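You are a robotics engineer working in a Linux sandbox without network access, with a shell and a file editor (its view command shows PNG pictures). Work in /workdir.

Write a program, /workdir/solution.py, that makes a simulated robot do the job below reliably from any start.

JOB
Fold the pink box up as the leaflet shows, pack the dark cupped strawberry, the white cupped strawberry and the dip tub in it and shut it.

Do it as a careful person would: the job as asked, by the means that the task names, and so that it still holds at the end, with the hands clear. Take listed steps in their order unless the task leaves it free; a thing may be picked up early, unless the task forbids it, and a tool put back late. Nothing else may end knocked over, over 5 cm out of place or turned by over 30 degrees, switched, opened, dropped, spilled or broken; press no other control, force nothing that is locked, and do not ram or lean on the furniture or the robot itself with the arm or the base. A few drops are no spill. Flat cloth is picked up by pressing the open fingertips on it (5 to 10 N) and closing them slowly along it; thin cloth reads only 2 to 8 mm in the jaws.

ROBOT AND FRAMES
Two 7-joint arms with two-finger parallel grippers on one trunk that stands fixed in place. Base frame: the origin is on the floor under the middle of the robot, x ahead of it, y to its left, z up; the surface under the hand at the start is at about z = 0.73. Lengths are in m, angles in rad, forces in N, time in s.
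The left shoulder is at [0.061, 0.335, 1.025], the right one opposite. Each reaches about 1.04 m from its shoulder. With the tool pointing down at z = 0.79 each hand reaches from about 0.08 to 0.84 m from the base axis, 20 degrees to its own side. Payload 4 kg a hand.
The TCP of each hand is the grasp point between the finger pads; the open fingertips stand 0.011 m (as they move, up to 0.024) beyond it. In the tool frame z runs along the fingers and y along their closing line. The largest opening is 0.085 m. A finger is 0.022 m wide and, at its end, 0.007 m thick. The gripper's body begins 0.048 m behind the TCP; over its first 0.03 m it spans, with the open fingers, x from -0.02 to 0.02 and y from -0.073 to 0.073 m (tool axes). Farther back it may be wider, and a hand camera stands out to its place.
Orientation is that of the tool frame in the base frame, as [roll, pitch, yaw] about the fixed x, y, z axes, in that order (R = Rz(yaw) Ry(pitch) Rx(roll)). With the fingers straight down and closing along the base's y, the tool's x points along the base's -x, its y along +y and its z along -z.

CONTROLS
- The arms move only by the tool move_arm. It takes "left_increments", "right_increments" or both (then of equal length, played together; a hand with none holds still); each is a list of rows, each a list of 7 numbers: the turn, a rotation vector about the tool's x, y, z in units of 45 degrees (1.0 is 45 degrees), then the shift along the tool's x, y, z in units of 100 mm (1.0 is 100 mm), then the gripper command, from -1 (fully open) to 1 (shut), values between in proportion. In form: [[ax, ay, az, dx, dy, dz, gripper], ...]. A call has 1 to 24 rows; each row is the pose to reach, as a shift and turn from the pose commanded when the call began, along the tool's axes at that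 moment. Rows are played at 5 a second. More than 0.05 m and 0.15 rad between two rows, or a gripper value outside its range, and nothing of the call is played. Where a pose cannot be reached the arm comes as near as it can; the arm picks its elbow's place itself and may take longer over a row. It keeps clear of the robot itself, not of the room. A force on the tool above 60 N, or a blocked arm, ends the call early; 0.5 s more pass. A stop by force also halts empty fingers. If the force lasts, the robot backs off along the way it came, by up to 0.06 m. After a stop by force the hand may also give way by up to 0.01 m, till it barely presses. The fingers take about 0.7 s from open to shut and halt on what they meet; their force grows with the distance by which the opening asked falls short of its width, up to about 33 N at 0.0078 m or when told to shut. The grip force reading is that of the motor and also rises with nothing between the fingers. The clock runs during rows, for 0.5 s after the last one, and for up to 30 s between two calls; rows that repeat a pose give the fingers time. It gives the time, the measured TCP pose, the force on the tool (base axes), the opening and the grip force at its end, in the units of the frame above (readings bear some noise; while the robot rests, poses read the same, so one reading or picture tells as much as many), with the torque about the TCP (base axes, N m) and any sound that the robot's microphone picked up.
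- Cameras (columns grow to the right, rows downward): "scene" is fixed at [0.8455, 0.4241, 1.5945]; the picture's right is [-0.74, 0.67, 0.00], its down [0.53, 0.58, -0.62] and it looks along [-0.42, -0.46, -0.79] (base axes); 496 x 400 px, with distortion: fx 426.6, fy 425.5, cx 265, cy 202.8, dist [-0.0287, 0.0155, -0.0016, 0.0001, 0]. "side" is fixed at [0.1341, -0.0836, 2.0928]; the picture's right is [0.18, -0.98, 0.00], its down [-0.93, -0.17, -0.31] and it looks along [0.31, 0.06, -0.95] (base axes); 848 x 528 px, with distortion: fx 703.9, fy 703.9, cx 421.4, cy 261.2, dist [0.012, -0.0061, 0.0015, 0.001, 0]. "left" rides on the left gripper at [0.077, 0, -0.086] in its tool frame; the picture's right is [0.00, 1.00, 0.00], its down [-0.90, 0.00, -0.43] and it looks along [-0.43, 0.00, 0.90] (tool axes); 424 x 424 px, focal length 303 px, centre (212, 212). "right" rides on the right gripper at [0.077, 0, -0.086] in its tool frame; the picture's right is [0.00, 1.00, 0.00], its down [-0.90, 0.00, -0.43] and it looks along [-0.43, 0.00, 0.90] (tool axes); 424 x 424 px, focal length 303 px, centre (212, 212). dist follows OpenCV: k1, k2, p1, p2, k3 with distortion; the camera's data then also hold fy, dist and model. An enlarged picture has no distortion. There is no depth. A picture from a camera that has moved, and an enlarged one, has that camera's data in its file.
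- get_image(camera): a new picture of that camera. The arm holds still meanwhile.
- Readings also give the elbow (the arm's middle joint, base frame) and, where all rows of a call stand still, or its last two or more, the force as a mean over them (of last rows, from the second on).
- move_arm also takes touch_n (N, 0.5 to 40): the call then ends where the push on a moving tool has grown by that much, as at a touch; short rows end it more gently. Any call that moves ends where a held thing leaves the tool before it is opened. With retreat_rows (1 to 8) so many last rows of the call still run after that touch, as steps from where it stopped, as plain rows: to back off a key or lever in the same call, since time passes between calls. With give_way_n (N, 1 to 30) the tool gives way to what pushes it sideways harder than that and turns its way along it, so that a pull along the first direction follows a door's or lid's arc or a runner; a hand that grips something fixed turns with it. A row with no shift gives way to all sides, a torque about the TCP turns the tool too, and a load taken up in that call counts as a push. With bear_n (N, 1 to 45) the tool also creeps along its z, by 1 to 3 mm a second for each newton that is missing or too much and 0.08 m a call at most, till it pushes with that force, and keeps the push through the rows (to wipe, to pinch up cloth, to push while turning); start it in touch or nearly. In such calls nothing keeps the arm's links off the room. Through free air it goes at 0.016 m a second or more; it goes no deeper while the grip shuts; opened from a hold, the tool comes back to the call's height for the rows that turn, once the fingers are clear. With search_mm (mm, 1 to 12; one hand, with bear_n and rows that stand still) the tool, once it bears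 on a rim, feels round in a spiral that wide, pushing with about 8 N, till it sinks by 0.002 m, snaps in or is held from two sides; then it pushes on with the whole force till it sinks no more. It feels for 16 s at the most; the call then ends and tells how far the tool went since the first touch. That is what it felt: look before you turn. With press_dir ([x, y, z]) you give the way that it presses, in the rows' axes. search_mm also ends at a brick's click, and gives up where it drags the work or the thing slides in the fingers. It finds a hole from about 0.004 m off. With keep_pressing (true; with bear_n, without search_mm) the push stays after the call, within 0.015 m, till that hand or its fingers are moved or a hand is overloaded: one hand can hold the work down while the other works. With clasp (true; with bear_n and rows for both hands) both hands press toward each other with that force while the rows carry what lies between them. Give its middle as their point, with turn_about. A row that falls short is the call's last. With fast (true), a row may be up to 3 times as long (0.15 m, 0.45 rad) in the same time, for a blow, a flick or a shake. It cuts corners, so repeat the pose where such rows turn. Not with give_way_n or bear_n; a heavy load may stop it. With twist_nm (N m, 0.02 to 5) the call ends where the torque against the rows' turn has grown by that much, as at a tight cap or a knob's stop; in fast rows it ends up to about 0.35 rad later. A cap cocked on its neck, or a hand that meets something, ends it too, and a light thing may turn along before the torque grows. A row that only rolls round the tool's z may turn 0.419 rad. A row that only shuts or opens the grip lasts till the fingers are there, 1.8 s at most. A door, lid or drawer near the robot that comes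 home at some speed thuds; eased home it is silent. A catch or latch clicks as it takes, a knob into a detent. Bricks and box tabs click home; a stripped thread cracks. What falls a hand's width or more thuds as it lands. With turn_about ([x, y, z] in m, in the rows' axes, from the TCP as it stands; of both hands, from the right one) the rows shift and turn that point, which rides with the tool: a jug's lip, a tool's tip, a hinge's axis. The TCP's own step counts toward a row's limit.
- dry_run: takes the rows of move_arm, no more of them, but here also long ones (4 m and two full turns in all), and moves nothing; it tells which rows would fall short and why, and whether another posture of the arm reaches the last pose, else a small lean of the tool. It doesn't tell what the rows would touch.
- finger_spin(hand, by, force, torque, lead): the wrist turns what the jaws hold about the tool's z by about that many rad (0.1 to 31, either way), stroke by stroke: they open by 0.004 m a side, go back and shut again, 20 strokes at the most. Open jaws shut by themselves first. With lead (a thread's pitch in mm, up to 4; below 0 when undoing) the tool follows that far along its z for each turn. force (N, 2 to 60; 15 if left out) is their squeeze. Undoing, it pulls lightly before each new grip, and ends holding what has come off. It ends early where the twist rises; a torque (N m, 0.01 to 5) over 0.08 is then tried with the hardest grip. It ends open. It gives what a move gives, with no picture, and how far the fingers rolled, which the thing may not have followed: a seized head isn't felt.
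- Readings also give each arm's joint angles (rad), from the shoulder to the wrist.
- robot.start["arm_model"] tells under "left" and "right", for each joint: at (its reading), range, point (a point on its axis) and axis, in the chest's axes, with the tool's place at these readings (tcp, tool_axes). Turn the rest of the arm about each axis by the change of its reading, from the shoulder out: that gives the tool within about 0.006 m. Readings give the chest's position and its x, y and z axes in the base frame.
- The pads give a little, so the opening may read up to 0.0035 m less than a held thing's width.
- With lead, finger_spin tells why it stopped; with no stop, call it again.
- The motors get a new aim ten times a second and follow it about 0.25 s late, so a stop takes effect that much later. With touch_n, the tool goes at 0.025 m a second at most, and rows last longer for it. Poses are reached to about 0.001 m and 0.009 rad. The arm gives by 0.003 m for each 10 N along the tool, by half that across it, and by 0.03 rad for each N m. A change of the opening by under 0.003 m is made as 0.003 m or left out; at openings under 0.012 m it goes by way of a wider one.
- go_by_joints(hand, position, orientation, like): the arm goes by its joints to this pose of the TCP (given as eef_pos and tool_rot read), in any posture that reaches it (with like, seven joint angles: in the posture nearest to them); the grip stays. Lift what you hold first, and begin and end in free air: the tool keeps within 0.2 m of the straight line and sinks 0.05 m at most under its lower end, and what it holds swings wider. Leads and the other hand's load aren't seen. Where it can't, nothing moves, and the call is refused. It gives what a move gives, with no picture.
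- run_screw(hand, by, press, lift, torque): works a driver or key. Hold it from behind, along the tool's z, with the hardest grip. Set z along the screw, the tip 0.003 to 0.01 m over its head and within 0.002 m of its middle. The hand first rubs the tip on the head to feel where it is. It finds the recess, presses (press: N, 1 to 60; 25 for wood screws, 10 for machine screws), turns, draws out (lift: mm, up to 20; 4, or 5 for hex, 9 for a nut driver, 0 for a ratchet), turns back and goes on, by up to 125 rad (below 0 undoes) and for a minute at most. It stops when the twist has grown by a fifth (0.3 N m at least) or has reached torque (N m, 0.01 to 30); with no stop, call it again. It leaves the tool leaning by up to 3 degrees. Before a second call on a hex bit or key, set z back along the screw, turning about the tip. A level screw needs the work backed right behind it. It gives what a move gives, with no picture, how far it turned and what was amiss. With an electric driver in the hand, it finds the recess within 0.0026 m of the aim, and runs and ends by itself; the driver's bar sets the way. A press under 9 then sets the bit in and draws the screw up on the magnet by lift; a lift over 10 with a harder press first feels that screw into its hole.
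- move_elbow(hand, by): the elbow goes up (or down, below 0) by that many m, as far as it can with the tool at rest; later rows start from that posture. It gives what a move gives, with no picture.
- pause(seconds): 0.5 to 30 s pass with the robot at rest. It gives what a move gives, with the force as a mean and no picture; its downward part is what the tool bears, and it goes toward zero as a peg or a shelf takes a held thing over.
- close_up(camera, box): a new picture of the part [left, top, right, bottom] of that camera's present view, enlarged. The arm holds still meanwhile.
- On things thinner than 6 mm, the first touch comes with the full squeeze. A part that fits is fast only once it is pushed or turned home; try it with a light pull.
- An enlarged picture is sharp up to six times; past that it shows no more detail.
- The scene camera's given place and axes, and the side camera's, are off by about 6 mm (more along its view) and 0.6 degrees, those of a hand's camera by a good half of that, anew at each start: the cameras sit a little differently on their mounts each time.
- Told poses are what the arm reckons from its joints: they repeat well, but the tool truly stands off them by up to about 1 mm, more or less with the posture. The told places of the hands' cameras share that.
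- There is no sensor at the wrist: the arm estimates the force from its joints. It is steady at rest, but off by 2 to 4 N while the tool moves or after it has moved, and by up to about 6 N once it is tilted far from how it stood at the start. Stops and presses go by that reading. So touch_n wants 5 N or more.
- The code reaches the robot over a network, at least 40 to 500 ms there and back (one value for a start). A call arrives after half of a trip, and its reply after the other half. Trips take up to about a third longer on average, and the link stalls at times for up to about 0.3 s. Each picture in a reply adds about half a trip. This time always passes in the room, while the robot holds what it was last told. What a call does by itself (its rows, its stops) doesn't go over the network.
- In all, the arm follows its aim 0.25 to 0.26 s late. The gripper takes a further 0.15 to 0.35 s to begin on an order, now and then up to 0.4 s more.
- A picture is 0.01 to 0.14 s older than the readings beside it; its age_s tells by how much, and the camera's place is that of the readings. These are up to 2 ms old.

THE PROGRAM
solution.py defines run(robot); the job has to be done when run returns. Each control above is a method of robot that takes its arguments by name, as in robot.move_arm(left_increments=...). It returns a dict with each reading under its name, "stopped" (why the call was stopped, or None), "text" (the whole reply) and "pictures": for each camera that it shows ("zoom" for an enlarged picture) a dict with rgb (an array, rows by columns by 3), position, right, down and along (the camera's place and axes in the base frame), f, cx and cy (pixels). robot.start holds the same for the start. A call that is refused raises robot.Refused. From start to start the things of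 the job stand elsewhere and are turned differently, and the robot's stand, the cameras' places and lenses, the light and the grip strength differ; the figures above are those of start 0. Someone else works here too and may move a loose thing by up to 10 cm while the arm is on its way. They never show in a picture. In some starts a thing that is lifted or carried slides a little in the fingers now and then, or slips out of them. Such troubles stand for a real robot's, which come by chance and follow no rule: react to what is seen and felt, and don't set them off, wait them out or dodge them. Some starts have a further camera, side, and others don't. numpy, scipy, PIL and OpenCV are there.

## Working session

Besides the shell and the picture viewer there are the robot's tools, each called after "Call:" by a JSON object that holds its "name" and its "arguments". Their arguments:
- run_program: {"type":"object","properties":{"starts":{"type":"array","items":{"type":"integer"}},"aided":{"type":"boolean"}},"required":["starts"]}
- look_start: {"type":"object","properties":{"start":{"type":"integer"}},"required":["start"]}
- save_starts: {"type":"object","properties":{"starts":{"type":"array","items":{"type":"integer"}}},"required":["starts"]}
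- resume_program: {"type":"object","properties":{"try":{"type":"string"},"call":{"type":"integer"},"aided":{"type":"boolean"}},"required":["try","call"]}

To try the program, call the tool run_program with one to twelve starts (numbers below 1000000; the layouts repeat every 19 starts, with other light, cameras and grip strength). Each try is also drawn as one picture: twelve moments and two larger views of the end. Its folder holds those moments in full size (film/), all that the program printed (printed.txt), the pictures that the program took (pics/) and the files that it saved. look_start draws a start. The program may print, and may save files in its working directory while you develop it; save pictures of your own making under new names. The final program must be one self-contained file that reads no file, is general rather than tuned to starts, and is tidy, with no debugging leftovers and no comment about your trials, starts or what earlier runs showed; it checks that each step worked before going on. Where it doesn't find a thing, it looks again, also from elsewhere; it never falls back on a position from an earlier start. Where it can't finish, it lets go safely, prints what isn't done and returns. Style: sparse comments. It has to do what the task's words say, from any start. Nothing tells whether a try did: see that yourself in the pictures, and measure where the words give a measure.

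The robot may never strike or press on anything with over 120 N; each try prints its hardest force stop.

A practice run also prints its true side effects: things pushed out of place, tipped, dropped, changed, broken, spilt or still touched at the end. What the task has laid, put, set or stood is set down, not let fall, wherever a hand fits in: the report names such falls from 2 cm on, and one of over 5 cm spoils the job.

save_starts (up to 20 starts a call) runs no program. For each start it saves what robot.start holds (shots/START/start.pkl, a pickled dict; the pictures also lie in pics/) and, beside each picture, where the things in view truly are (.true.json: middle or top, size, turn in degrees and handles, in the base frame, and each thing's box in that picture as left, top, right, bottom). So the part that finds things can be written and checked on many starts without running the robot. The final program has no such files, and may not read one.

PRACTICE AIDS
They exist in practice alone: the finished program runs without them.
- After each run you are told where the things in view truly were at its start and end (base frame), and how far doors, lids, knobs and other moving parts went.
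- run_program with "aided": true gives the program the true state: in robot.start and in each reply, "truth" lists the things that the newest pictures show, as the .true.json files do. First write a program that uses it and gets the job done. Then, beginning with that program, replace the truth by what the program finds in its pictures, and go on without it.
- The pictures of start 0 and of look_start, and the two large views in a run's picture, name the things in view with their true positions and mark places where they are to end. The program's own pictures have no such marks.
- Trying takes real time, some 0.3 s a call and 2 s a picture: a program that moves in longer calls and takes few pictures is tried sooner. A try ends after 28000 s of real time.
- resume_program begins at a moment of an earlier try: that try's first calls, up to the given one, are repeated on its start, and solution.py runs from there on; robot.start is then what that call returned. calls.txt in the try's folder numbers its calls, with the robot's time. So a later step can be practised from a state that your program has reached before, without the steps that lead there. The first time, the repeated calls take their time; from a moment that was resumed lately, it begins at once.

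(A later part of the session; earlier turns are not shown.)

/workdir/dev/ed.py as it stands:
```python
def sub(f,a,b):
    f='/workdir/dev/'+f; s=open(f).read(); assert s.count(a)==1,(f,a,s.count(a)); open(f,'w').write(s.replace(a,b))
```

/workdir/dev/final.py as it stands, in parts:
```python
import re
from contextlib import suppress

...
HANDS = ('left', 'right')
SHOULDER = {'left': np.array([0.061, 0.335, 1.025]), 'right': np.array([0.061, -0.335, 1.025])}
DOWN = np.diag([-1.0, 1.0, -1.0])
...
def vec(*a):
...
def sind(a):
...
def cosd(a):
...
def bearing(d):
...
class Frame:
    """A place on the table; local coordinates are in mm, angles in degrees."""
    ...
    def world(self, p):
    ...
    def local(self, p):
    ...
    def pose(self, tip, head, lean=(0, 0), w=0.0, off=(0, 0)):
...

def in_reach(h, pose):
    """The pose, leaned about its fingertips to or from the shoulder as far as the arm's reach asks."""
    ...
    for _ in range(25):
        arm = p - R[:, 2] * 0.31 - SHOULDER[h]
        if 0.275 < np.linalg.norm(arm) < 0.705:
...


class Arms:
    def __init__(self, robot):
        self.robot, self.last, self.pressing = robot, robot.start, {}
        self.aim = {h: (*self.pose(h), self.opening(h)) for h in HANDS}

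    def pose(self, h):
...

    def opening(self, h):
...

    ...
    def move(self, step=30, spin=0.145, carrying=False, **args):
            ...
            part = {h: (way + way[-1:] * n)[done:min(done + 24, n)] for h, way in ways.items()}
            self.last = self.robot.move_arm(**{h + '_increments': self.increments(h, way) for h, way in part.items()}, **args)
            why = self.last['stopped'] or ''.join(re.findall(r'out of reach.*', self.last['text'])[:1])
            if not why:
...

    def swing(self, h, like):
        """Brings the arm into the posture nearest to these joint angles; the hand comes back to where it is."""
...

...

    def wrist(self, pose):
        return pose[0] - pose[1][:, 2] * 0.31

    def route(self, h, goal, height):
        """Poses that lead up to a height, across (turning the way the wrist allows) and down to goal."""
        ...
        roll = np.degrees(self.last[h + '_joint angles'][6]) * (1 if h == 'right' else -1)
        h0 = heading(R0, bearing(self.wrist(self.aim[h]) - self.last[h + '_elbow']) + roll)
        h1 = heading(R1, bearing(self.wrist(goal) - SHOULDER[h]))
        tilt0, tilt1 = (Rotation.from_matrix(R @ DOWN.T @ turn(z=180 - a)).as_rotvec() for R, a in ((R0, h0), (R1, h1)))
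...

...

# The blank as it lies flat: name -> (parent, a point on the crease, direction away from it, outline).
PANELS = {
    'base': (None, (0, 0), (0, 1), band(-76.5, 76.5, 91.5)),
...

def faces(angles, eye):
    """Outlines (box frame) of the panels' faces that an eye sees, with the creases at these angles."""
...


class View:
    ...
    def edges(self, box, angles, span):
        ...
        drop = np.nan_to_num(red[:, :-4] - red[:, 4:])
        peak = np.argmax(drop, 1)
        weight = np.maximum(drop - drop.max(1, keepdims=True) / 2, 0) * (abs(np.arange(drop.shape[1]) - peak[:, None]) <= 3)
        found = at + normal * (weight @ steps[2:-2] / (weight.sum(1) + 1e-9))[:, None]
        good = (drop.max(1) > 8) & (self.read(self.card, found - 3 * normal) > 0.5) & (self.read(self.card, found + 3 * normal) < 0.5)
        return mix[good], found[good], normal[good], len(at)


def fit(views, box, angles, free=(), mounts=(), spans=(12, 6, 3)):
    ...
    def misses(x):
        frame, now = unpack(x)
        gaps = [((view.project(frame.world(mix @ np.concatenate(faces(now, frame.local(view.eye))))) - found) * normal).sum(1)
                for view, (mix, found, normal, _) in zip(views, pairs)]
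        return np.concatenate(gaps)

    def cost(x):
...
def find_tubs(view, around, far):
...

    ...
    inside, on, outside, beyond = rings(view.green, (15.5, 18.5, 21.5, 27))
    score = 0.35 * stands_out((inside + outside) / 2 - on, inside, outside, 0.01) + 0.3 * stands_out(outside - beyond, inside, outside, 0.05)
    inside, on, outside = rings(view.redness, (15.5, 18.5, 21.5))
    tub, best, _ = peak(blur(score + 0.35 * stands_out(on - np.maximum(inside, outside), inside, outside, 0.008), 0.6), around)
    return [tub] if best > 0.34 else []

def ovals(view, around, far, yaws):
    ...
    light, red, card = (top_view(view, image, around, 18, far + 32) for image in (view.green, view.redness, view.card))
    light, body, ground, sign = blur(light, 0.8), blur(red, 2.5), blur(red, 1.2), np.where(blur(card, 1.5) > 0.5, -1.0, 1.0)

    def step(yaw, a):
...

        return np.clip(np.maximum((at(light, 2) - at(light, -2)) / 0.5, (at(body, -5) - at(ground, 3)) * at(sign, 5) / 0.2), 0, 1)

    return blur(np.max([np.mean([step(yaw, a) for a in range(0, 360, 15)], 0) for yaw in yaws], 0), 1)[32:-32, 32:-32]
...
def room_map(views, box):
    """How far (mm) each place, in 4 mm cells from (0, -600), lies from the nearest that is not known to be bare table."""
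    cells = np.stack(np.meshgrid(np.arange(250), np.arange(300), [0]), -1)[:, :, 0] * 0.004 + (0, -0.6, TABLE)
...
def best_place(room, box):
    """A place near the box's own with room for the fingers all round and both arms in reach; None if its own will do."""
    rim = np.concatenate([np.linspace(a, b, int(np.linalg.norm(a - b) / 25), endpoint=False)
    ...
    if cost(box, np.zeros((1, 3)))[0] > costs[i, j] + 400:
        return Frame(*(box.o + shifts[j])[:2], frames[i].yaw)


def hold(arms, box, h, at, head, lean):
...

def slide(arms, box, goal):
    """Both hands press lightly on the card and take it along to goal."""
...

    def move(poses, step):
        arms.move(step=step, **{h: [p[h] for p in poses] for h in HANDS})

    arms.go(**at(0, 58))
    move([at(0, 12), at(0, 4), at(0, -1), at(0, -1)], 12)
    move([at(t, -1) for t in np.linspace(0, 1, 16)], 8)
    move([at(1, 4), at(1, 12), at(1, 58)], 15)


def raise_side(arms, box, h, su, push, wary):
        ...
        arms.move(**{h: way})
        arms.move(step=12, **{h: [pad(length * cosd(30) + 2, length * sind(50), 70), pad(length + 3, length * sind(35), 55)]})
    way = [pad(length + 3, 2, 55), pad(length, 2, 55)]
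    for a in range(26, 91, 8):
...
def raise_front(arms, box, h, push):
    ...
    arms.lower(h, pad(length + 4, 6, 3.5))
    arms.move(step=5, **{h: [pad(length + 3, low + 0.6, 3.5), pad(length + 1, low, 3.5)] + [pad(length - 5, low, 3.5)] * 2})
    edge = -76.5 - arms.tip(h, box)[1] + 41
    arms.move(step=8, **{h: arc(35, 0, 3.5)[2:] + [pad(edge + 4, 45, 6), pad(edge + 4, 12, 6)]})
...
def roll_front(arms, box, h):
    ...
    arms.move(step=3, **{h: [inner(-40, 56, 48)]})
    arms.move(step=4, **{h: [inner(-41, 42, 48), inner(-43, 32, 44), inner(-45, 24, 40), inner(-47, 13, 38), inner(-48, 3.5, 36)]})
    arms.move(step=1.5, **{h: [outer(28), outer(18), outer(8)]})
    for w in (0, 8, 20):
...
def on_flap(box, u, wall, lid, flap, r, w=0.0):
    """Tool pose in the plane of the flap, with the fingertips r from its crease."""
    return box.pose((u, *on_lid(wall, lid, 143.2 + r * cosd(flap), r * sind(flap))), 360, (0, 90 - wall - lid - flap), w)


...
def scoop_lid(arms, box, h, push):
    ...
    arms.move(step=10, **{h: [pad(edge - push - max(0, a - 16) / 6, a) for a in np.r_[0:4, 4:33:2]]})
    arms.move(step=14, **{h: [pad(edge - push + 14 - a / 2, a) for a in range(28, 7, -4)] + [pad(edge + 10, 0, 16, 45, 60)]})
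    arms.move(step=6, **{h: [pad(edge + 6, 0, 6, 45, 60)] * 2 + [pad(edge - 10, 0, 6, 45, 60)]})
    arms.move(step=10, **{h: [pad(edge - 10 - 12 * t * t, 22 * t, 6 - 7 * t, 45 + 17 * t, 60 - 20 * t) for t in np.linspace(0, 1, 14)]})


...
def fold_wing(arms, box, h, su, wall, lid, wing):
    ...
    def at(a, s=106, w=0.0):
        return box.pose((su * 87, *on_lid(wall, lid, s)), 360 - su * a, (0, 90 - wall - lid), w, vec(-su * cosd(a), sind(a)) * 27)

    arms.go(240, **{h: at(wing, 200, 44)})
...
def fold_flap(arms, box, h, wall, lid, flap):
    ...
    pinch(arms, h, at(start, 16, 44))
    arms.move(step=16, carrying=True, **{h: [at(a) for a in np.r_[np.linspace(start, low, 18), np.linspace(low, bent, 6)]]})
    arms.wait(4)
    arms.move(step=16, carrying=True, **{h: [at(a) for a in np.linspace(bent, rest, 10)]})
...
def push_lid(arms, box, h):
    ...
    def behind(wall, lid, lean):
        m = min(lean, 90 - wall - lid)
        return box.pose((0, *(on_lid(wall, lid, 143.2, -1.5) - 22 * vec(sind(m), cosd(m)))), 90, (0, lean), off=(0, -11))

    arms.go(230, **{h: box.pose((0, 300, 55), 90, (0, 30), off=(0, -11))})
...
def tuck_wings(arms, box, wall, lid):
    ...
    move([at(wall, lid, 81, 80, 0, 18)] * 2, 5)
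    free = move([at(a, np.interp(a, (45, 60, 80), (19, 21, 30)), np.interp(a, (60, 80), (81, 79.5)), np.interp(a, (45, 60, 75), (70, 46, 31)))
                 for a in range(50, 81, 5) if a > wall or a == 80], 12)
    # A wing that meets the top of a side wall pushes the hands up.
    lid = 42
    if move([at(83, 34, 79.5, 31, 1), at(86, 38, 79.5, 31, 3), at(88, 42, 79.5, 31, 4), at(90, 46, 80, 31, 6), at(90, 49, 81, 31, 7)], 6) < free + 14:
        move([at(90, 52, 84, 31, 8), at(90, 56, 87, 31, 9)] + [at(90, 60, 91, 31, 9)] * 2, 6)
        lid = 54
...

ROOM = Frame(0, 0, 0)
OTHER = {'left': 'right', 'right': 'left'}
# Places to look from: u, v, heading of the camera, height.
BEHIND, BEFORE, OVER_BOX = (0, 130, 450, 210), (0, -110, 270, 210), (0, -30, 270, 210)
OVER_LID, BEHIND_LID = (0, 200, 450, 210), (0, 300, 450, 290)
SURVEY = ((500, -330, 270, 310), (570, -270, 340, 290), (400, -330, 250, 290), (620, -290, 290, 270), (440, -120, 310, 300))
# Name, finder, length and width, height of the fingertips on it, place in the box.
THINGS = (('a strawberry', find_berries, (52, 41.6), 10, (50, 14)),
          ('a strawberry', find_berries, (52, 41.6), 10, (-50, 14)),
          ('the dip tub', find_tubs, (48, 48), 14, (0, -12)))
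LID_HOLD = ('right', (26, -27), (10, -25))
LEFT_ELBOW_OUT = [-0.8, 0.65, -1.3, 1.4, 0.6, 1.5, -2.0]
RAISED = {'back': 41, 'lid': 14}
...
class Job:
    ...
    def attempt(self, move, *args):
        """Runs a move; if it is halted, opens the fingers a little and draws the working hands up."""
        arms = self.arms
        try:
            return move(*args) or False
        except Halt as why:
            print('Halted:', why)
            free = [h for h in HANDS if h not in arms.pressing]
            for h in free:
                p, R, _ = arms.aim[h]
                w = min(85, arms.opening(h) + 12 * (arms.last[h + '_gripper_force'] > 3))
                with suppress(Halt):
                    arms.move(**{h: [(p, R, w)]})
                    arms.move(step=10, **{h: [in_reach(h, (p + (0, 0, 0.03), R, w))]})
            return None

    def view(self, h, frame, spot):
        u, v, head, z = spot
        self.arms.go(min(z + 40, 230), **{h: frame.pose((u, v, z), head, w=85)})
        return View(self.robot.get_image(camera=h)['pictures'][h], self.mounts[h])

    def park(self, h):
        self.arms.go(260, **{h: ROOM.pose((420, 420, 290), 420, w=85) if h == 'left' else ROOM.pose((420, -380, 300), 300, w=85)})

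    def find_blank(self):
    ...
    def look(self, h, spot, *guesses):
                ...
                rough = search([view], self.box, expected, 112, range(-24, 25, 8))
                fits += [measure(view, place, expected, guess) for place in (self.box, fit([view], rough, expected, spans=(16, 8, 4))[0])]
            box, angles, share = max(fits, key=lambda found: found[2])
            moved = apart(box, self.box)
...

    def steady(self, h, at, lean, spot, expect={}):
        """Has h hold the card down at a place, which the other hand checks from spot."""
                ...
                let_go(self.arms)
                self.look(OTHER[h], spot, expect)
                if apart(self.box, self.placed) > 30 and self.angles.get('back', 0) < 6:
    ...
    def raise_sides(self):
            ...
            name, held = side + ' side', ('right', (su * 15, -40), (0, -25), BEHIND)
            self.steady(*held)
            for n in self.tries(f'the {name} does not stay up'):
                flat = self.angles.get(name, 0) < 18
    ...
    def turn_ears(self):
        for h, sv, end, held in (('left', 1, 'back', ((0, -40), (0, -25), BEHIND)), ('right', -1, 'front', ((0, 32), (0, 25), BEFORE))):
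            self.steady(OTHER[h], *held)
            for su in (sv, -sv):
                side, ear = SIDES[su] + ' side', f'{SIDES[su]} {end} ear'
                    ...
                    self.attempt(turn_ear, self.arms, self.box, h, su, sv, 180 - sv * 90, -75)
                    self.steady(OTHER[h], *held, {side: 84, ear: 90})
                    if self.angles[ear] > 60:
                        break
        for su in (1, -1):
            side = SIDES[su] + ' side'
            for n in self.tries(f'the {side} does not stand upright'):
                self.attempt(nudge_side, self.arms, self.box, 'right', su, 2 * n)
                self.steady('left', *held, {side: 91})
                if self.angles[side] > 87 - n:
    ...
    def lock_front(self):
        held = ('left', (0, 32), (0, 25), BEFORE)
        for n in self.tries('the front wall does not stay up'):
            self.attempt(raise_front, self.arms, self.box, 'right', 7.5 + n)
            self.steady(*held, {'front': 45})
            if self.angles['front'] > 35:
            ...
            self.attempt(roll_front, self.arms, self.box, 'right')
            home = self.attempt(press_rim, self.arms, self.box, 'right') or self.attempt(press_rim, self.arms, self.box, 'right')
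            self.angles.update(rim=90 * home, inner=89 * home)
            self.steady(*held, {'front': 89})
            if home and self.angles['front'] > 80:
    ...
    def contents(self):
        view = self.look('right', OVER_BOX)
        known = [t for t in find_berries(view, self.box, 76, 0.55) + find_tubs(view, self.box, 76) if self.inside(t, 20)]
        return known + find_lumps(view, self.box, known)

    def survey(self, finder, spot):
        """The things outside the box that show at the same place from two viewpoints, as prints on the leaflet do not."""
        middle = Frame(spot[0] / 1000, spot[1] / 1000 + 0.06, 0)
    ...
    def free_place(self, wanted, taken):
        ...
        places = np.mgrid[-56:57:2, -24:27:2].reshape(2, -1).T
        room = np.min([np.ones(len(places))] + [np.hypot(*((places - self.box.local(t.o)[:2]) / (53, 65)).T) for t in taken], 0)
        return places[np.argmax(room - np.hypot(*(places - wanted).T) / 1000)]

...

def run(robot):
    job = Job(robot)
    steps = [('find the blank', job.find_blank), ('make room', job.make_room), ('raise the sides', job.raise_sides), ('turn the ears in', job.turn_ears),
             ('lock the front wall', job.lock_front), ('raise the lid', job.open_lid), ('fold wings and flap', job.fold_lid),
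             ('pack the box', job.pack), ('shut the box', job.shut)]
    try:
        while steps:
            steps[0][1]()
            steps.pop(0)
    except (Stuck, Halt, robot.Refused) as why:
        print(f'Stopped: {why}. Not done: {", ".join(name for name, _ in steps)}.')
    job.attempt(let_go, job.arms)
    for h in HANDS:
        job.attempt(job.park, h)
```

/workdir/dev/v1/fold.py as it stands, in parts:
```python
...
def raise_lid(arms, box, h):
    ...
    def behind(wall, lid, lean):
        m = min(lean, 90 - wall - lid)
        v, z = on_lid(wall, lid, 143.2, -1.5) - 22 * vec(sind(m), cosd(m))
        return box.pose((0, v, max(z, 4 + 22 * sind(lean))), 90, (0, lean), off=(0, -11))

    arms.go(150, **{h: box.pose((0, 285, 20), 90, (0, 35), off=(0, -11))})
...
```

```bash
cd /workdir && python3 - <<'EOF'
import sys; sys.path.insert(0,'dev')
from ed import sub
def s(a,b): sub('final.py',a,b)
s('''import re
from contextlib''','''"""Folds the pink box in the leaflet's order, packs two strawberries and the dip tub, and shuts it.

A jointed model of the blank is fitted to the hand cameras' pictures after every step. Folded card springs back,
so each crease is bent well beyond where it is to rest, while the other hand holds the base down.
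Places on the box are (u, v, z) in mm from the middle of its base, with v toward the lid; angles are in degrees.
"""
import re
from contextlib''')
s('''SHOULDER = {''','''OTHER = {'left': 'right', 'right': 'left'}
SHOULDER = {''')
s('''ROOM = Frame(0, 0, 0)
OTHER = {'left': 'right', 'right': 'left'}
''','''ROOM = Frame(0, 0, 0)
''')
s('''            self.last = self.robot.move_arm(**{h + '_increments': self.increments(h, way) for h, way in part.items()}, **args)
''','''            increments = {h + '_increments': self.increments(h, way) for h, way in part.items()}
            self.last = self.robot.move_arm(**increments, **args)
''')
s('''    def wrist(self, pose):
        return pose[0] - pose[1][:, 2] * 0.31

''','')
s('''def in_reach(h, pose):''','''def wrist(pose):
    return pose[0] - pose[1][:, 2] * 0.31


def in_reach(h, pose):''')
s("arm = p - R[:, 2] * 0.31 - SHOULDER[h]","arm = wrist((p, R)) - SHOULDER[h]")
s("bearing(self.wrist(self.aim[h])","bearing(wrist(self.aim[h])")
s("bearing(self.wrist(goal)","bearing(wrist(goal)")
s('''class Arms:
''','''class Arms:
    """Moves the hands through poses (position, axes, opening in mm), keeping track of what is commanded."""

''')
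# blank
a='''# The blank as it lies flat: name -> (parent, a point on the crease, direction away from it, outline).
'''
t=open('dev/final.py').read(); i=t.index(a); j=t.index('def faces(')
t=t[:i]+'''def blank():
    """The panels as they lie flat: name -> (parent, a point on the crease, direction away from it, outline)."""
    panels = {
        'base': (None, (0, 0), (0, 1), band(-76.5, 76.5, 91.5)),
        'front': ('base', (0, -76.5), (0, -1), band(-76.5, -125.7, 93)),
        'rim': ('front', (0, -125.7), (0, -1), band(-125.7, -132.4, 89.5)),
        'inner': ('rim', (0, -132.4), (0, -1), band(-132.4, -180.5, 89, 86)),
        'back': ('base', (0, 76.5), (0, 1), band(76.5, 125.8, 91.5)),
        'lid': ('back', (0, 125.8), (0, 1), band(125.8, 269, 87)),
        'flap': ('lid', (0, 269), (0, 1), band(269, 309, 81.5, 70.5)),
    }
    for su, name in SIDES.items():
        outline = band(-73.2, 73.2, 24.65) + vec(116.15, 0)
        panels[name + ' side'] = ('base', (su * 91.5, 0), (su, 0), outline * (su, 1))
        for sv, end, ear in ((-1, 133.2, ' front ear'), (1, 129.7, ' back ear')):
            outline = vec((94.5, 73.2), (139.3, 73.2), (139.3, end - 19), (129.3, end), (94.5, end))
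            panels[name + ear] = (name + ' side', (0, sv * 73.2), (0, sv), outline * (su, sv))
        outline = vec((87, 131), (95, 133), (102, 137), (110, 145), (118, 156), (128.5, 176), (128.5, 246), (87, 261))
        panels[name + ' wing'] = ('lid', (su * 87, 0), (su, 0), outline * (su, 1))
    return panels


SIDES = {-1: 'left', 1: 'right'}
PANELS = blank()


'''+t[j:]
open('dev/final.py','w').write(t)
s('''        weight = np.maximum(drop - drop.max(1, keepdims=True) / 2, 0) * (abs(np.arange(drop.shape[1]) - peak[:, None]) <= 3)
''','''        weight = np.maximum(drop - drop.max(1, keepdims=True) / 2, 0) * near
''')
s('''        peak = np.argmax(drop, 1)
''','''        near = abs(np.arange(drop.shape[1]) - np.argmax(drop, 1)[:, None]) <= 3
''')
s('''        good = (drop.max(1) > 8) & (self.read(self.card, found - 3 * normal) > 0.5) & (self.read(self.card, found + 3 * normal) < 0.5)
''','''        inside, outside = (self.read(self.card, found + k * normal) for k in (-3, 3))
        good = (drop.max(1) > 8) & (inside > 0.5) & (outside < 0.5)
''')
s('''        gaps = [((view.project(frame.world(mix @ np.concatenate(faces(now, frame.local(view.eye))))) - found) * normal).sum(1)
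                for view, (mix, found, normal, _) in zip(views, pairs)]
        return np.concatenate(gaps)
''','''        gaps = []
        for view, (mix, found, normal, _) in zip(views, pairs):
            points = frame.world(mix @ np.concatenate(faces(now, frame.local(view.eye))))
            gaps.append(((view.project(points) - found) * normal).sum(1))
        return np.concatenate(gaps)
''')
s('''    score = 0.35 * stands_out((inside + outside) / 2 - on, inside, outside, 0.01) + 0.3 * stands_out(outside - beyond, inside, outside, 0.05)
''','''    score = 0.35 * stands_out((inside + outside) / 2 - on, inside, outside, 0.01)
    score += 0.3 * stands_out(outside - beyond, inside, outside, 0.05)
''')
s('''    tub, best, _ = peak(blur(score + 0.35 * stands_out(on - np.maximum(inside, outside), inside, outside, 0.008), 0.6), around)
''','''    score += 0.35 * stands_out(on - np.maximum(inside, outside), inside, outside, 0.008)
    tub, best, _ = peak(blur(score, 0.6), around)
''')
s('''    light, body, ground, sign = blur(light, 0.8), blur(red, 2.5), blur(red, 1.2), np.where(blur(card, 1.5) > 0.5, -1.0, 1.0)
''','''    light, body, ground = blur(light, 0.8), blur(red, 2.5), blur(red, 1.2)
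    sign = np.where(blur(card, 1.5) > 0.5, -1.0, 1.0)
''')
s('''        return np.clip(np.maximum((at(light, 2) - at(light, -2)) / 0.5, (at(body, -5) - at(ground, 3)) * at(sign, 5) / 0.2), 0, 1)
''','''        darker, tinted = at(light, 2) - at(light, -2), (at(body, -5) - at(ground, 3)) * at(sign, 5)
        return np.clip(np.maximum(darker / 0.5, tinted / 0.2), 0, 1)
''')
s('"""How far (mm) each place, in 4 mm cells from (0, -600), lies from the nearest that is not known to be bare table."""','"""How far (mm) each place, in 4 mm cells from (0, -600), lies from whatever is not seen to be bare table."""')
s('''"""A place near the box's own with room for the fingers all round and both arms in reach; None if its own will do."""''','''"""A place nearby with room for the fingers all round and both arms in reach; None if the box's own will do."""''')
s('''        return Frame(*(box.o + shifts[j])[:2], frames[i].yaw)
''','''        return Frame(*(box.o + shifts[j])[:2], frames[i].yaw)
    return None
''')
s('''        arms.move(step=12, **{h: [pad(length * cosd(30) + 2, length * sind(50), 70), pad(length + 3, length * sind(35), 55)]})
''','''        way = [pad(length * cosd(30) + 2, length * sind(50), 70), pad(length + 3, length * sind(35), 55)]
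        arms.move(step=12, **{h: way})
''')
s('''    arms.move(step=5, **{h: [pad(length + 3, low + 0.6, 3.5), pad(length + 1, low, 3.5)] + [pad(length - 5, low, 3.5)] * 2})
''','''    way = [pad(length + 3, low + 0.6, 3.5), pad(length + 1, low, 3.5)] + [pad(length - 5, low, 3.5)] * 2
    arms.move(step=5, **{h: way})
''')
s('''    arms.move(step=4, **{h: [inner(-41, 42, 48), inner(-43, 32, 44), inner(-45, 24, 40), inner(-47, 13, 38), inner(-48, 3.5, 36)]})
''','''    way = [inner(-41, 42, 48), inner(-43, 32, 44), inner(-45, 24, 40), inner(-47, 13, 38), inner(-48, 3.5, 36)]
    arms.move(step=4, **{h: way})
''')
s('''    return box.pose((u, *on_lid(wall, lid, 143.2 + r * cosd(flap), r * sind(flap))), 360, (0, 90 - wall - lid - flap), w)
''','''    v, z = on_lid(wall, lid, 143.2 + r * cosd(flap), r * sind(flap))
    return box.pose((u, v, z), 360, (0, 90 - wall - lid - flap), w)
''')
s('''    arms.move(step=14, **{h: [pad(edge - push + 14 - a / 2, a) for a in range(28, 7, -4)] + [pad(edge + 10, 0, 16, 45, 60)]})
''','''    way = [pad(edge - push + 14 - a / 2, a) for a in range(28, 7, -4)]
    arms.move(step=14, **{h: way + [pad(edge + 10, 0, 16, 45, 60)]})
''')
s('''    arms.move(step=10, **{h: [pad(edge - 10 - 12 * t * t, 22 * t, 6 - 7 * t, 45 + 17 * t, 60 - 20 * t) for t in np.linspace(0, 1, 14)]})
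''','''    way = [pad(edge - 10 - 12 * t * t, 22 * t, 6 - 7 * t, 45 + 17 * t, 60 - 20 * t) for t in np.linspace(0, 1, 14)]
    arms.move(step=10, **{h: way})
''')
s('''        return box.pose((su * 87, *on_lid(wall, lid, s)), 360 - su * a, (0, 90 - wall - lid), w, vec(-su * cosd(a), sind(a)) * 27)
''','''        crease = vec(-su * cosd(a), sind(a)) * 27
        return box.pose((su * 87, *on_lid(wall, lid, s)), 360 - su * a, (0, 90 - wall - lid), w, crease)
''')
s('''    arms.move(step=16, carrying=True, **{h: [at(a) for a in np.r_[np.linspace(start, low, 18), np.linspace(low, bent, 6)]]})
''','''    way = [at(a) for a in np.r_[np.linspace(start, low, 18), np.linspace(low, bent, 6)]]
    arms.move(step=16, carrying=True, **{h: way})
''')
s('''        return box.pose((0, *(on_lid(wall, lid, 143.2, -1.5) - 22 * vec(sind(m), cosd(m)))), 90, (0, lean), off=(0, -11))
''','''        v, z = on_lid(wall, lid, 143.2, -1.5) - 22 * vec(sind(m), cosd(m))
        return box.pose((0, v, z), 90, (0, lean), off=(0, -11))
''')
s('''    free = move([at(a, np.interp(a, (45, 60, 80), (19, 21, 30)), np.interp(a, (60, 80), (81, 79.5)), np.interp(a, (45, 60, 75), (70, 46, 31)))
                 for a in range(50, 81, 5) if a > wall or a == 80], 12)
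''','''    free = move([rising(a) for a in range(50, 81, 5) if a > wall or a == 80], 12)
''')
s('''    def move(poses, step):
        arms.move(step=step, **{h: [p[h] for p in poses] for h in HANDS})
        return sum(arms.force(h)[2] for h in HANDS)
''','''    def rising(a):
        u, w = np.interp(a, (60, 80), (81, 79.5)), np.interp(a, (45, 60, 75), (70, 46, 31))
        return at(a, np.interp(a, (45, 60, 80), (19, 21, 30)), u, w)

    def move(poses, step):
        arms.both(poses, step)
        return sum(arms.force(h)[2] for h in HANDS)
''')
s('''    # A wing that meets the top of a side wall pushes the hands up.
    lid = 42
    if move([at(83, 34, 79.5, 31, 1), at(86, 38, 79.5, 31, 3), at(88, 42, 79.5, 31, 4), at(90, 46, 80, 31, 6), at(90, 49, 81, 31, 7)], 6) < free + 14:
''','''    entering = move([at(83, 34, 79.5, 31, 1), at(86, 38, 79.5, 31, 3), at(88, 42, 79.5, 31, 4),
                     at(90, 46, 80, 31, 6), at(90, 49, 81, 31, 7)], 6)
    lid = 42
    # A wing that meets the top of a side wall pushes the hands up.
    if entering < free + 14:
''')
s('''    def move(poses, step):
        arms.move(step=step, **{h: [p[h] for p in poses] for h in HANDS})

    arms.go(**at(0, 58))
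    move([at(0, 12), at(0, 4), at(0, -1), at(0, -1)], 12)
    move([at(t, -1) for t in np.linspace(0, 1, 16)], 8)
    move([at(1, 4), at(1, 12), at(1, 58)], 15)
''','''    arms.go(**at(0, 58))
    arms.both([at(0, 12), at(0, 4), at(0, -1), at(0, -1)], 12)
    arms.both([at(t, -1) for t in np.linspace(0, 1, 16)], 8)
    arms.both([at(1, 4), at(1, 12), at(1, 58)], 15)
''')
s('''    def swing(self, h, like):''','''    def both(self, pairs, step):
        self.move(step, **{h: [pair[h] for pair in pairs] for h in HANDS})

    def swing(self, h, like):''')
s('''SURVEY = ((500, -330, 270, 310), (570, -270, 340, 290), (400, -330, 250, 290), (620, -290, 290, 270), (440, -120, 310, 300))
''','''SURVEY = ((500, -330, 270, 310), (570, -270, 340, 290), (400, -330, 250, 290), (620, -290, 290, 270),
          (440, -120, 310, 300))
''')
s('''        self.arms.go(260, **{h: ROOM.pose((420, 420, 290), 420, w=85) if h == 'left' else ROOM.pose((420, -380, 300), 300, w=85)})
''','''        place, head = ((420, 420, 290), 420) if h == 'left' else ((420, -380, 300), 300)
        self.arms.go(260, **{h: ROOM.pose(place, head, w=85)})
''')
s('''                fits += [measure(view, place, expected, guess) for place in (self.box, fit([view], rough, expected, spans=(16, 8, 4))[0])]
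''','''                elsewhere = fit([view], rough, expected, spans=(16, 8, 4))[0]
                fits += [measure(view, place, expected, guess) for place in (self.box, elsewhere)]
''')
s('''        for h, sv, end, held in (('left', 1, 'back', ((0, -40), (0, -25), BEHIND)), ('right', -1, 'front', ((0, 32), (0, 25), BEFORE))):
''','''        for h, sv, end, held in (('left', 1, 'back', FRONT_HOLD), ('right', -1, 'front', BACK_HOLD)):
''')
s("self.steady(OTHER[h], *held)\n","self.steady(*held)\n")
s("self.steady(OTHER[h], *held, {side: 84, ear: 90})","self.steady(*held, {side: 84, ear: 90})")
s('''                        break
        for su in (1, -1):
            side = SIDES[su] + ' side'
''','''                        break

    def right_sides(self):
        for su in (1, -1):
            side = SIDES[su] + ' side'
''')
s("self.steady('left', *held, {side: 91})","self.steady(*BACK_HOLD, {side: 91})")
s('''        held = ('left', (0, 32), (0, 25), BEFORE)
''','')
s("self.steady(*held, {'front': 45})","self.steady(*BACK_HOLD, {'front': 45})")
s("self.steady(*held, {'front': 89})","self.steady(*BACK_HOLD, {'front': 89})")
s('''            home = self.attempt(press_rim, self.arms, self.box, 'right') or self.attempt(press_rim, self.arms, self.box, 'right')
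''','''            home = any(self.attempt(press_rim, self.arms, self.box, 'right') for _ in range(2))
''')
s('''LID_HOLD = ('right', (26, -27), (10, -25))
''','''# Ways to hold the base down: hand, place, lean, and the place that the other hand looks from.
FRONT_HOLD, BACK_HOLD = ('right', (0, -40), (0, -25), BEHIND), ('left', (0, 32), (0, 25), BEFORE)
LID_HOLD = ('right', (26, -27), (10, -25))
''')
s('''        known = [t for t in find_berries(view, self.box, 76, 0.55) + find_tubs(view, self.box, 76) if self.inside(t, 20)]
''','''        seen = find_berries(view, self.box, 76, 0.55) + find_tubs(view, self.box, 76)
        known = [t for t in seen if self.inside(t, 20)]
''')
s('"""The things outside the box that show at the same place from two viewpoints, as prints on the leaflet do not."""','"""The things outside the box that show at one place from two viewpoints, as prints on the leaflet do not."""')
s('''        room = np.min([np.ones(len(places))] + [np.hypot(*((places - self.box.local(t.o)[:2]) / (53, 65)).T) for t in taken], 0)
''','''        gaps = [np.hypot(*((places - self.box.local(t.o)[:2]) / (53, 65)).T) for t in taken]
        room = np.min([np.ones(len(places)), *gaps], 0)
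''')
s("def steady(self, h, at, lean, spot, expect={}):","def steady(self, h, at, lean, spot, *guesses):")
t=open('dev/final.py').read().replace("self.look(OTHER[h], spot, expect)","self.look(OTHER[h], spot, *guesses)"); open('dev/final.py','w').write(t)
s('''        """Runs a move; if it is halted, opens the fingers a little and draws the working hands up."""
        arms = self.arms
        try:
            return move(*args) or False
        except Halt as why:
            print('Halted:', why)
            free = [h for h in HANDS if h not in arms.pressing]
            for h in free:
                p, R, _ = arms.aim[h]
                w = min(85, arms.opening(h) + 12 * (arms.last[h + '_gripper_force'] > 3))
                with suppress(Halt):
                    arms.move(**{h: [(p, R, w)]})
                    arms.move(step=10, **{h: [in_reach(h, (p + (0, 0, 0.03), R, w))]})
            return None
''','''        """Runs a move; backs off and gives None if it is halted."""
        try:
            return move(*args) or False
        except Halt as why:
            print('Halted:', why)
            back_off(self.arms)
            return None
''')
s('''def slide(arms, box, goal):''','''def back_off(arms):
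    """Opens the working hands a little where they grip, and draws them up."""
    for h in [h for h in HANDS if h not in arms.pressing]:
        p, R, _ = arms.aim[h]
        w = min(85, arms.opening(h) + 12 * (arms.last[h + '_gripper_force'] > 3))
        with suppress(Halt, arms.robot.Refused):
            arms.move(**{h: [(p, R, w)]})
            arms.move(step=10, **{h: [in_reach(h, (p + (0, 0, 0.03), R, w))]})


def slide(arms, box, goal):''')
s('''        self.arms.go(min(z + 40, 230), **{h: frame.pose((u, v, z), head, w=85)})
''','''        with suppress(Halt):
            self.arms.go(min(z + 40, 230), **{h: frame.pose((u, v, z), head, w=85)})
''')
t=open('dev/final.py').read(); i=t.index('def run(robot):')
t=t[:i]+'''def run(robot):
    job = Job(robot)
    steps = [('find the blank', job.find_blank), ('make room', job.make_room), ('raise the sides', job.raise_sides),
             ('turn the ears in', job.turn_ears), ('set the sides upright', job.right_sides),
             ('lock the front wall', job.lock_front), ('raise the lid', job.open_lid),
             ('fold wings and flap', job.fold_lid), ('pack the box', job.pack), ('shut the box', job.shut)]
    try:
        while steps:
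            steps[0][1]()
            steps.pop(0)
    except (Stuck, Halt, ValueError, robot.Refused) as why:
        print(f'Stopped: {why}. Not done: {", ".join(name for name, _ in steps)}.')
        with suppress(Halt, robot.Refused):
            let_go(job.arms)
        back_off(job.arms)
    for h in HANDS:
        with suppress(Halt, robot.Refused):
            job.park(h)
'''
open('dev/final.py','w').write(t)
for i,l in enumerate(t.splitlines(),1):
    if len(l)>120: print(i,len(l),l)
EOF
python3 -m py_compile dev/final.py; sed -n '/^def hold/,$p' dev/final.py | sed -n '/^def at_thing/,$p'
```

```text
def at_thing(frame, z, width, spare=-6):
    return (*in_reach('right', frame.pose((0, 0, z), 0, w=width))[:2], width + spare)


def grasp(arms, thing, width, z):
    arms.move(right=[at_thing(thing, 60, width, 16)] * 2)
    arms.lower('right', at_thing(thing, z, width, 16))
    arms.move(right=[at_thing(thing, z, width)])
    if abs(arms.opening('right') - width) > 4:
        raise Halt('the grip does not fit')


def set_down(arms, width, z):
    """Lowers what the hand still holds till it stands, and lets go."""
    p, R, w = arms.aim['right']
    if arms.holds('right'):
        arms.move(touch_n=6, carrying=True, right=[(vec(*p[:2], TABLE + (z - 2 + reach(width)) / 1000), R, w)])
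    p, R, _ = arms.aim['right']
    arms.move(right=[(p, R, width + 12)])
    arms.move(step=15, right=[(p + (0, 0, 0.07), R, width + 12)])


def tuck_wings(arms, box, wall, lid):
    """Each hand folds a wing in with its front finger and pushes the lid on with its rear one."""
    def at(wall, lid, u, w, ahead=0.0, deepest=24.0):
        poses = {}
        for h, su in (('left', 1), ('right', -1)):
            lean = (14, 4) if su > 0 else (np.interp(u, (100, 128), (-14, -6)), np.interp(u, (100, 128), (-4, -8)))
            across = vec(-su * sind(20), cosd(20), 0)
            rear = turn(-lean[1], lean[0]) @ across * w
            d = min(deepest, rear[1] * sind(wall + lid) - rear[2] * cosd(wall + lid) - 1.5)
            v, z = on_lid(wall, lid, 102, d)
            corner = -across[:2] * w / 2 - vec(su * cosd(20), sind(20)) * 11
            poses[h] = box.pose((su * u, v - ahead, z), 360 + su * 20, lean, w, corner)
            if u > 95:
                poses[h] = in_reach(h, poses[h])
        return poses

    def rising(a):
        u, w = np.interp(a, (60, 80), (81, 79.5)), np.interp(a, (45, 60, 75), (70, 46, 31))
        return at(a, np.interp(a, (45, 60, 80), (19, 21, 30)), u, w)

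    def move(poses, step):
        arms.both(poses, step)
        return sum(arms.force(h)[2] for h in HANDS)

    arms.go(215, **at(wall, lid, 128, 80, 0, 18))
    move([at(wall, lid, 81, 80, 0, 18)] * 2, 5)
    free = move([rising(a) for a in range(50, 81, 5) if a > wall or a == 80], 12)
    entering = move([at(83, 34, 79.5, 31, 1), at(86, 38, 79.5, 31, 3), at(88, 42, 79.5, 31, 4),
                     at(90, 46, 80, 31, 6), at(90, 49, 81, 31, 7)], 6)
    lid = 42
    # A wing that meets the top of a side wall pushes the hands up.
    if entering < free + 14:
        move([at(90, 52, 84, 31, 8), at(90, 56, 87, 31, 9)] + [at(90, 60, 91, 31, 9)] * 2, 6)
        lid = 54
    move([at(90, lid, 100, 44, 9, 12), at(90, lid, 130, 44, 9, 12)], 6)


def shut_lid(arms, box, lid):
    """The left hand lowers the lid while the right bends the flap in behind the front wall. True if it goes home."""
    def top(lid, deep=0.0):
        return box.pose((0, *on_lid(90, lid, 105, deep - 1.5 - 22 * max(0, sind(lid - 70)))), 90, (0, 20), off=(0, -11))

    def front(lid, flap, gap=1.5):
        s, d = (turn(z=flap) @ (np.interp(lid, (74, 80), (26, 14)), -gap, 0))[:2]
        return box.pose((0, *on_lid(90, lid, 143.2 + s, d)), 270, (0, -25), off=(0, 11))

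    lid = np.clip(lid, 68, 76)
    way = np.r_[np.linspace(lid, 80, 7), 80]
    arms.go(190, left=top(50), right=front(lid, 55, 30))
    arms.move(step=5, left=[top(a) for a in (55, 60, 64, lid, lid)])
    arms.move(step=7, right=[front(lid, a) for a in (55, 70, 85, 100, 108, 108)])
    arms.move(step=8, left=[top(a) for a in way], right=[front(a, np.interp(a, (74, 80), (108, 102))) for a in way])
    arms.move(step=8, right=[front(80, 102, 40)])
    home = arms.force('left')[2] < 16
    if home:
        arms.move(step=5, left=[top(a) for a in (83, 86, 90, 90)])
        arms.move(step=3, left=[top(90, 3)] * 3)
        home = arms.tip('left', box)[2] < 57
    p, R, w = arms.aim['left']
    arms.move(step=5, left=[(p + (0, 0, 0.015), R, w)])
    arms.move(step=15, left=[top(90, -100)])
    return home


ROOM = Frame(0, 0, 0)
# Places to look from: u, v, heading of the camera, height.
BEHIND, BEFORE, OVER_BOX = (0, 130, 450, 210), (0, -110, 270, 210), (0, -30, 270, 210)
OVER_LID, BEHIND_LID = (0, 200, 450, 210), (0, 300, 450, 290)
SURVEY = ((500, -330, 270, 310), (570, -270, 340, 290), (400, -330, 250, 290), (620, -290, 290, 270),
          (440, -120, 310, 300))
# Name, finder, length and width, height of the fingertips on it, place in the box.
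THINGS = (('a strawberry', find_berries, (52, 41.6), 10, (50, 14)),
          ('a strawberry', find_berries, (52, 41.6), 10, (-50, 14)),
          ('the dip tub', find_tubs, (48, 48), 14, (0, -12)))
# Ways to hold the base down: hand, place, lean, and the place that the other hand looks from.
FRONT_HOLD, BACK_HOLD = ('right', (0, -40), (0, -25), BEHIND), ('left', (0, 32), (0, 25), BEFORE)
LID_HOLD = ('right', (26, -27), (10, -25))
LEFT_ELBOW_OUT = [-0.8, 0.65, -1.3, 1.4, 0.6, 1.5, -2.0]
RAISED = {'back': 41, 'lid': 14}
OPEN, TUCKED, SHUT = ({'back': back, 'lid': lid, 'left wing': wings, 'right wing': wings}
                      for back, lid, wings in ((45, 20, 58), (90, 60, 89), (90, 90, 89)))


class Job:
    def __init__(self, robot):
        self.robot, self.arms = robot, Arms(robot)
        self.box = self.room = self.placed = self.held_at = None
        self.angles = {}
        self.mounts = {h: np.zeros(6) for h in HANDS}

    def tries(self, what, count=4):
        yield from range(count)
        raise Stuck(what)

    def attempt(self, move, *args):
        """Runs a move; backs off and gives None if it is halted."""
        try:
            return move(*args) or False
        except Halt as why:
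            print('Halted:', why)
            back_off(self.arms)
            return None

    def view(self, h, frame, spot):
        u, v, head, z = spot
        with suppress(Halt):
            self.arms.go(min(z + 40, 230), **{h: frame.pose((u, v, z), head, w=85)})
        return View(self.robot.get_image(camera=h)['pictures'][h], self.mounts[h])

    def park(self, h):
        place, head = ((420, 420, 290), 420) if h == 'left' else ((420, -380, 300), 300)
        self.arms.go(260, **{h: ROOM.pose(place, head, w=85)})

    def find_blank(self):
        """Finds the flat blank, and with it how each hand's camera sits on its mount."""
        views = seen = [View(picture) for picture in self.robot.start['pictures'].values()]
        spots = {'left': ((0, -80, 270, 160), (0, 230, 270, 200), (0, 230, 450, 140)),
                 'right': ((0, 90, 430, 160), (0, -100, 430, 200), (0, -110, 270, 140))}
        self.box = search(views, Frame(0.48, 0.03, 0), {}, 220, range(-48, 49, 8))
        self.park('right')
        for h in HANDS:
            for _ in self.tries('the blank is not found'):
                self.mounts[h][:] = 0
                views = [self.view(h, self.box, spot) for spot in spots[h]]
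                rough = search(views, self.box, {}, 112, range(-24, 25, 8))
                self.box, _, share = fit(views, rough, {}, mounts=[self.mounts[h]], spans=(16, 8, 4, 3))
                if share > 0.5:
                    seen = seen + views
                    break
                views = [views[-1], View(self.robot.get_image(camera='scene')['pictures']['scene'])]
                self.box = search(views, Frame(0.48, 0.03, 0), {}, 220, range(-48, 49, 8))
            if h == 'left':
                self.arms.go(200, left=self.box.pose((0, 330, 210), 450, w=85))
        self.room = room_map(seen, self.box)

    def make_room(self):
        for _ in range(5):
            goal = best_place(self.room, self.box)
            if not goal:
                break
            let_go(self.arms)
            if self.attempt(slide, self.arms, self.box, goal) is not None:
                self.box = goal
            self.look('left', BEHIND)
        self.placed = self.box

    def look(self, h, spot, *guesses):
        """Finds the box anew, and measures the creases of whichever guess at their new angles fits best."""
        for n in self.tries('the box is not found again'):
            view, fits = self.view(h, self.box, spot + vec(0, 0, 0, 25 * n)), []
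            for guess in guesses or [{}]:
                expected = {**self.angles, **guess}
                rough = search([view], self.box, expected, 112, range(-24, 25, 8))
                elsewhere = fit([view], rough, expected, spans=(16, 8, 4))[0]
                fits += [measure(view, place, expected, guess) for place in (self.box, elsewhere)]
            box, angles, share = max(fits, key=lambda found: found[2])
            moved = apart(box, self.box)
            if share > 0.3:
                self.box, self.angles = box, angles
            if share > 0.45 and moved < 25 or share > 0.3 and moved < 4:
                return view

    def steady(self, h, at, lean, spot, *guesses):
        """Has h hold the card down at a place, which the other hand checks from spot."""
        for _ in self.tries('the box cannot be held down'):
            if h not in self.arms.pressing or np.linalg.norm(self.box.local(self.held_at)[:2] - at) > 8:
                let_go(self.arms)
                self.look(OTHER[h], spot, *guesses)
                if apart(self.box, self.placed) > 30 and self.angles.get('back', 0) < 6:
                    self.make_room()
                    self.look(OTHER[h], spot)
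                if self.attempt(hold, self.arms, self.box, h, at, 90 if h == 'left' else 270, lean) is None:
                    let_go(self.arms)
                    continue
                self.held_at = self.box.world((*at, 0))
            self.look(OTHER[h], spot, *guesses)
            if np.linalg.norm(self.box.local(self.held_at)[:2] - at) <= 8:
                return

    def raise_sides(self):
        for su, side in SIDES.items():
            name, held = side + ' side', ('right', (su * 15, -40), (0, -25), BEHIND)
            self.steady(*held)
            for n in self.tries(f'the {name} does not stay up'):
                flat = self.angles.get(name, 0) < 18
                self.attempt(raise_side, self.arms, self.box, 'left', su, flat * (12.5 + n), n % 2)
                self.steady(*held, {name: 90, side + ' back ear': -35, side + ' front ear': -35})
                if self.angles[name] > 88:
                    break

    def turn_ears(self):
        for h, sv, end, held in (('left', 1, 'back', FRONT_HOLD), ('right', -1, 'front', BACK_HOLD)):
            self.steady(*held)
            for su in (sv, -sv):
                side, ear = SIDES[su] + ' side', f'{SIDES[su]} {end} ear'
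                for _ in self.tries(f'the {ear} does not stay in'):
                    self.attempt(turn_ear, self.arms, self.box, h, su, sv, 180 - sv * 90, -75)
                    self.steady(*held, {side: 84, ear: 90})
                    if self.angles[ear] > 60:
                        break

    def right_sides(self):
        for su in (1, -1):
            side = SIDES[su] + ' side'
            for n in self.tries(f'the {side} does not stand upright'):
                self.attempt(nudge_side, self.arms, self.box, 'right', su, 2 * n)
                self.steady(*BACK_HOLD, {side: 91})
                if self.angles[side] > 87 - n:
                    break

    def lock_front(self):
        for n in self.tries('the front wall does not stay up'):
            self.attempt(raise_front, self.arms, self.box, 'right', 7.5 + n)
            self.steady(*BACK_HOLD, {'front': 45})
            if self.angles['front'] > 35:
                break
        for _ in self.tries('the front wall does not lock', 3):
            self.attempt(roll_front, self.arms, self.box, 'right')
            home = any(self.attempt(press_rim, self.arms, self.box, 'right') for _ in range(2))
            self.angles.update(rim=90 * home, inner=89 * home)
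            self.steady(*BACK_HOLD, {'front': 89})
            if home and self.angles['front'] > 80:
                break

    def lid_angles(self, *names):
        return [max(0, self.angles.get(name, 0)) for name in ('back', 'lid', *names)]

    def open_lid(self):
        self.steady(*LID_HOLD, OVER_LID)
        for n in self.tries('the lid does not stay up'):
            self.attempt(raise_lid, self.arms, self.box, 'left', *self.lid_angles(), 4 + n / 2)
            self.steady(*LID_HOLD, BEHIND_LID, RAISED)
            if self.angles['back'] > 26 and self.angles['back'] + self.angles['lid'] > 38:
                break

    def fold_lid(self):
        for su in (1, -1):
            wing = SIDES[su] + ' wing'
            for _ in self.tries(f'the {wing} does not stay folded'):
                self.attempt(fold_wing, self.arms, self.box, 'left', su, *self.lid_angles(wing))
                self.steady(*LID_HOLD, BEHIND_LID, {**RAISED, wing: 49})
                if self.angles[wing] > 38:
                    break
        for _ in self.tries('the flap does not stay folded'):
            if self.angles.get('flap', 0) < 68:
                self.attempt(fold_flap, self.arms, self.box, 'left', *self.lid_angles('flap'))
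            self.attempt(push_lid, self.arms, self.box, 'left')
            self.steady(*LID_HOLD, BEHIND_LID, {**RAISED, 'flap': 85})
            if self.angles['flap'] >= 68 and self.angles['back'] > 33:
                break
        let_go(self.arms)

    def inside(self, thing, margin=0):
        return (abs(self.box.local(thing.o)[:2]) < vec(95, 80) - margin).all()

    def contents(self):
        view = self.look('right', OVER_BOX)
        seen = find_berries(view, self.box, 76, 0.55) + find_tubs(view, self.box, 76)
        known = [t for t in seen if self.inside(t, 20)]
        return known + find_lumps(view, self.box, known)

    def survey(self, finder, spot):
        """The things outside the box that show at one place from two viewpoints, as prints on the leaflet do not."""
        middle = Frame(spot[0] / 1000, spot[1] / 1000 + 0.06, 0)
        seen = [t for t in finder(self.view('right', ROOM, spot), middle, 230) if not self.inside(t)]
        if not seen:
            return []
        toward = bearing(np.mean([t.o for t in seen], 0) - middle.o)
        again = finder(self.view('right', ROOM, spot + vec(cosd(toward), sind(toward), 0, 0) * 80), seen[0], 170)
        return [t for t in again if any(apart(t, other) < 6 for other in seen)]

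    def grip_on(self, thing, swing):
        """The turn of the hand for a thing: across it, or along the box's wall where it lies next to that."""
        middle = bearing(thing.o - SHOULDER['right']) - 55
        yaw = thing.yaw if swing is None else middle + swing
        if self.inside(thing, -50):
            yaw = self.box.yaw + 90 * np.argmax(abs(self.box.local(thing.o)[:2]) - (95, 80))
        return Frame(thing.x, thing.y, (yaw - middle + 90) % 180 - 90 + middle)

    def hover(self, finder, size, thing, swing):
        """Brings the open hand over a thing, looking again till it lies where it was seen. Gives grip and width."""
        for _ in range(3):
            grip = self.grip_on(thing, swing)
            found = finder(self.view('right', grip, (-25, 0, 0, 90)), grip, 45)
            if not found:
                break
            thing = min(found, key=lambda t: apart(t, grip))
            if apart(thing, grip) < 10:
                grip = self.grip_on(thing, swing)
                return grip, np.hypot(size[0] * sind(thing.yaw - grip.yaw), size[1] * cosd(thing.yaw - grip.yaw))
        return None

    def seek(self, finder, size, count):
        """Hovers over the first of count things that are still outside the box."""
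        for n, spot in enumerate(SURVEY + ((self.box.x * 1000, self.box.y * 1000 - 70, 300, 290),)):
            found = self.survey(finder, spot)
            if len(found) >= (count if n < 3 else 1):
                grip = self.hover(finder, size, found[0], (0, 40, -40)[n % 3] if finder is find_tubs else None)
                if grip:
                    return grip
        return None

    def free_place(self, wanted, taken):
        """The place in the box nearest to the wanted one where thing and fingers have room."""
        places = np.mgrid[-56:57:2, -24:27:2].reshape(2, -1).T
        gaps = [np.hypot(*((places - self.box.local(t.o)[:2]) / (53, 65)).T) for t in taken]
        room = np.min([np.ones(len(places)), *gaps], 0)
        return places[np.argmax(room - np.hypot(*(places - wanted).T) / 1000)]

    def carry(self, thing, width, z, place):
        """Takes a thing to a place in the box, or back where it stood if that is taken."""
        arms = self.arms
        grasp(arms, thing, width, z)
        try:
            for _ in self.tries('the box does not stay put'):
                box = self.box
                goal = Frame(*box.world((*place, 0))[:2], box.yaw)
                arms.go(z + 66, carrying=True, right=at_thing(goal, z + 60, width))
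                arms.move(touch_n=12, carrying=True, right=[at_thing(goal, z + 42, width)])
                self.look('left', BEHIND_LID)
                if not arms.holds('right'):
                    raise Halt('the thing has slipped out of the fingers')
                if apart(box, self.box) < 6 and abs(box.yaw - self.box.yaw) < 4:
                    break
            touched = arms.move(touch_n=12, carrying=True, right=[at_thing(goal, z + 15, width)])
            if touched and arms.tip('right', goal)[2] > z + 25:
                arms.go(z + 66, carrying=True, right=at_thing(thing, z + 15, width))
        finally:
            set_down(arms, width, z)

    def pack(self):
        contents = self.contents()
        for i, (name, finder, size, z, wanted) in enumerate(THINGS):
            before = len(contents)
            for _ in self.tries(name + ' is not in the box'):
                place = self.free_place(wanted, contents)
                grip = self.seek(finder, size, sum(t[1] is finder for t in THINGS[i:]))
                if grip:
                    self.attempt(self.carry, *grip, z, place)
                contents = self.contents()
                if len(contents) > max(before, i):
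                    break

    def shut(self):
        arms, spot = self.arms, (0, -90, 270, 210)
        for _ in self.tries('the wings are not tucked in', 3):
            # The right wrist has to pass under the left upper arm.
            arms.swing('left', LEFT_ELBOW_OUT)
            arms.go(250, right=self.box.pose((-130, -60, 250), 340))
            self.attempt(tuck_wings, arms, self.box, self.angles['back'], self.angles['lid'])
            arms.go(250, left=self.box.pose((130, 200, 250), 380))
            self.look('right', spot, TUCKED, OPEN)
            if self.angles['back'] + self.angles['lid'] > 135:
                break
            arms.go(250, right=self.box.pose((-130, -160, 250), 340))
            self.look('left', BEHIND_LID, OPEN)
        for _ in self.tries('the lid is not shut', 3):
            home = self.attempt(shut_lid, arms, self.box, self.angles['lid'])
            self.look('left', (0, 170, 450, 170), SHUT, TUCKED)
            if home and self.angles['lid'] > 86 and min(self.angles['left wing'], self.angles['right wing']) > 45:
                break


def run(robot):
    job = Job(robot)
    steps = [('find the blank', job.find_blank), ('make room', job.make_room), ('raise the sides', job.raise_sides),
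             ('turn the ears in', job.turn_ears), ('set the sides upright', job.right_sides),
             ('lock the front wall', job.lock_front), ('raise the lid', job.open_lid),
             ('fold wings and flap', job.fold_lid), ('pack the box', job.pack), ('shut the box', job.shut)]
    try:
        while steps:
            steps[0][1]()
            steps.pop(0)
    except (Stuck, Halt, ValueError, robot.Refused) as why:
        print(f'Stopped: {why}. Not done: {", ".join(name for name, _ in steps)}.')
        with suppress(Halt, robot.Refused):
            let_go(job.arms)
        back_off(job.arms)
    for h in HANDS:
        with suppress(Halt, robot.Refused):
            job.park(h)
```

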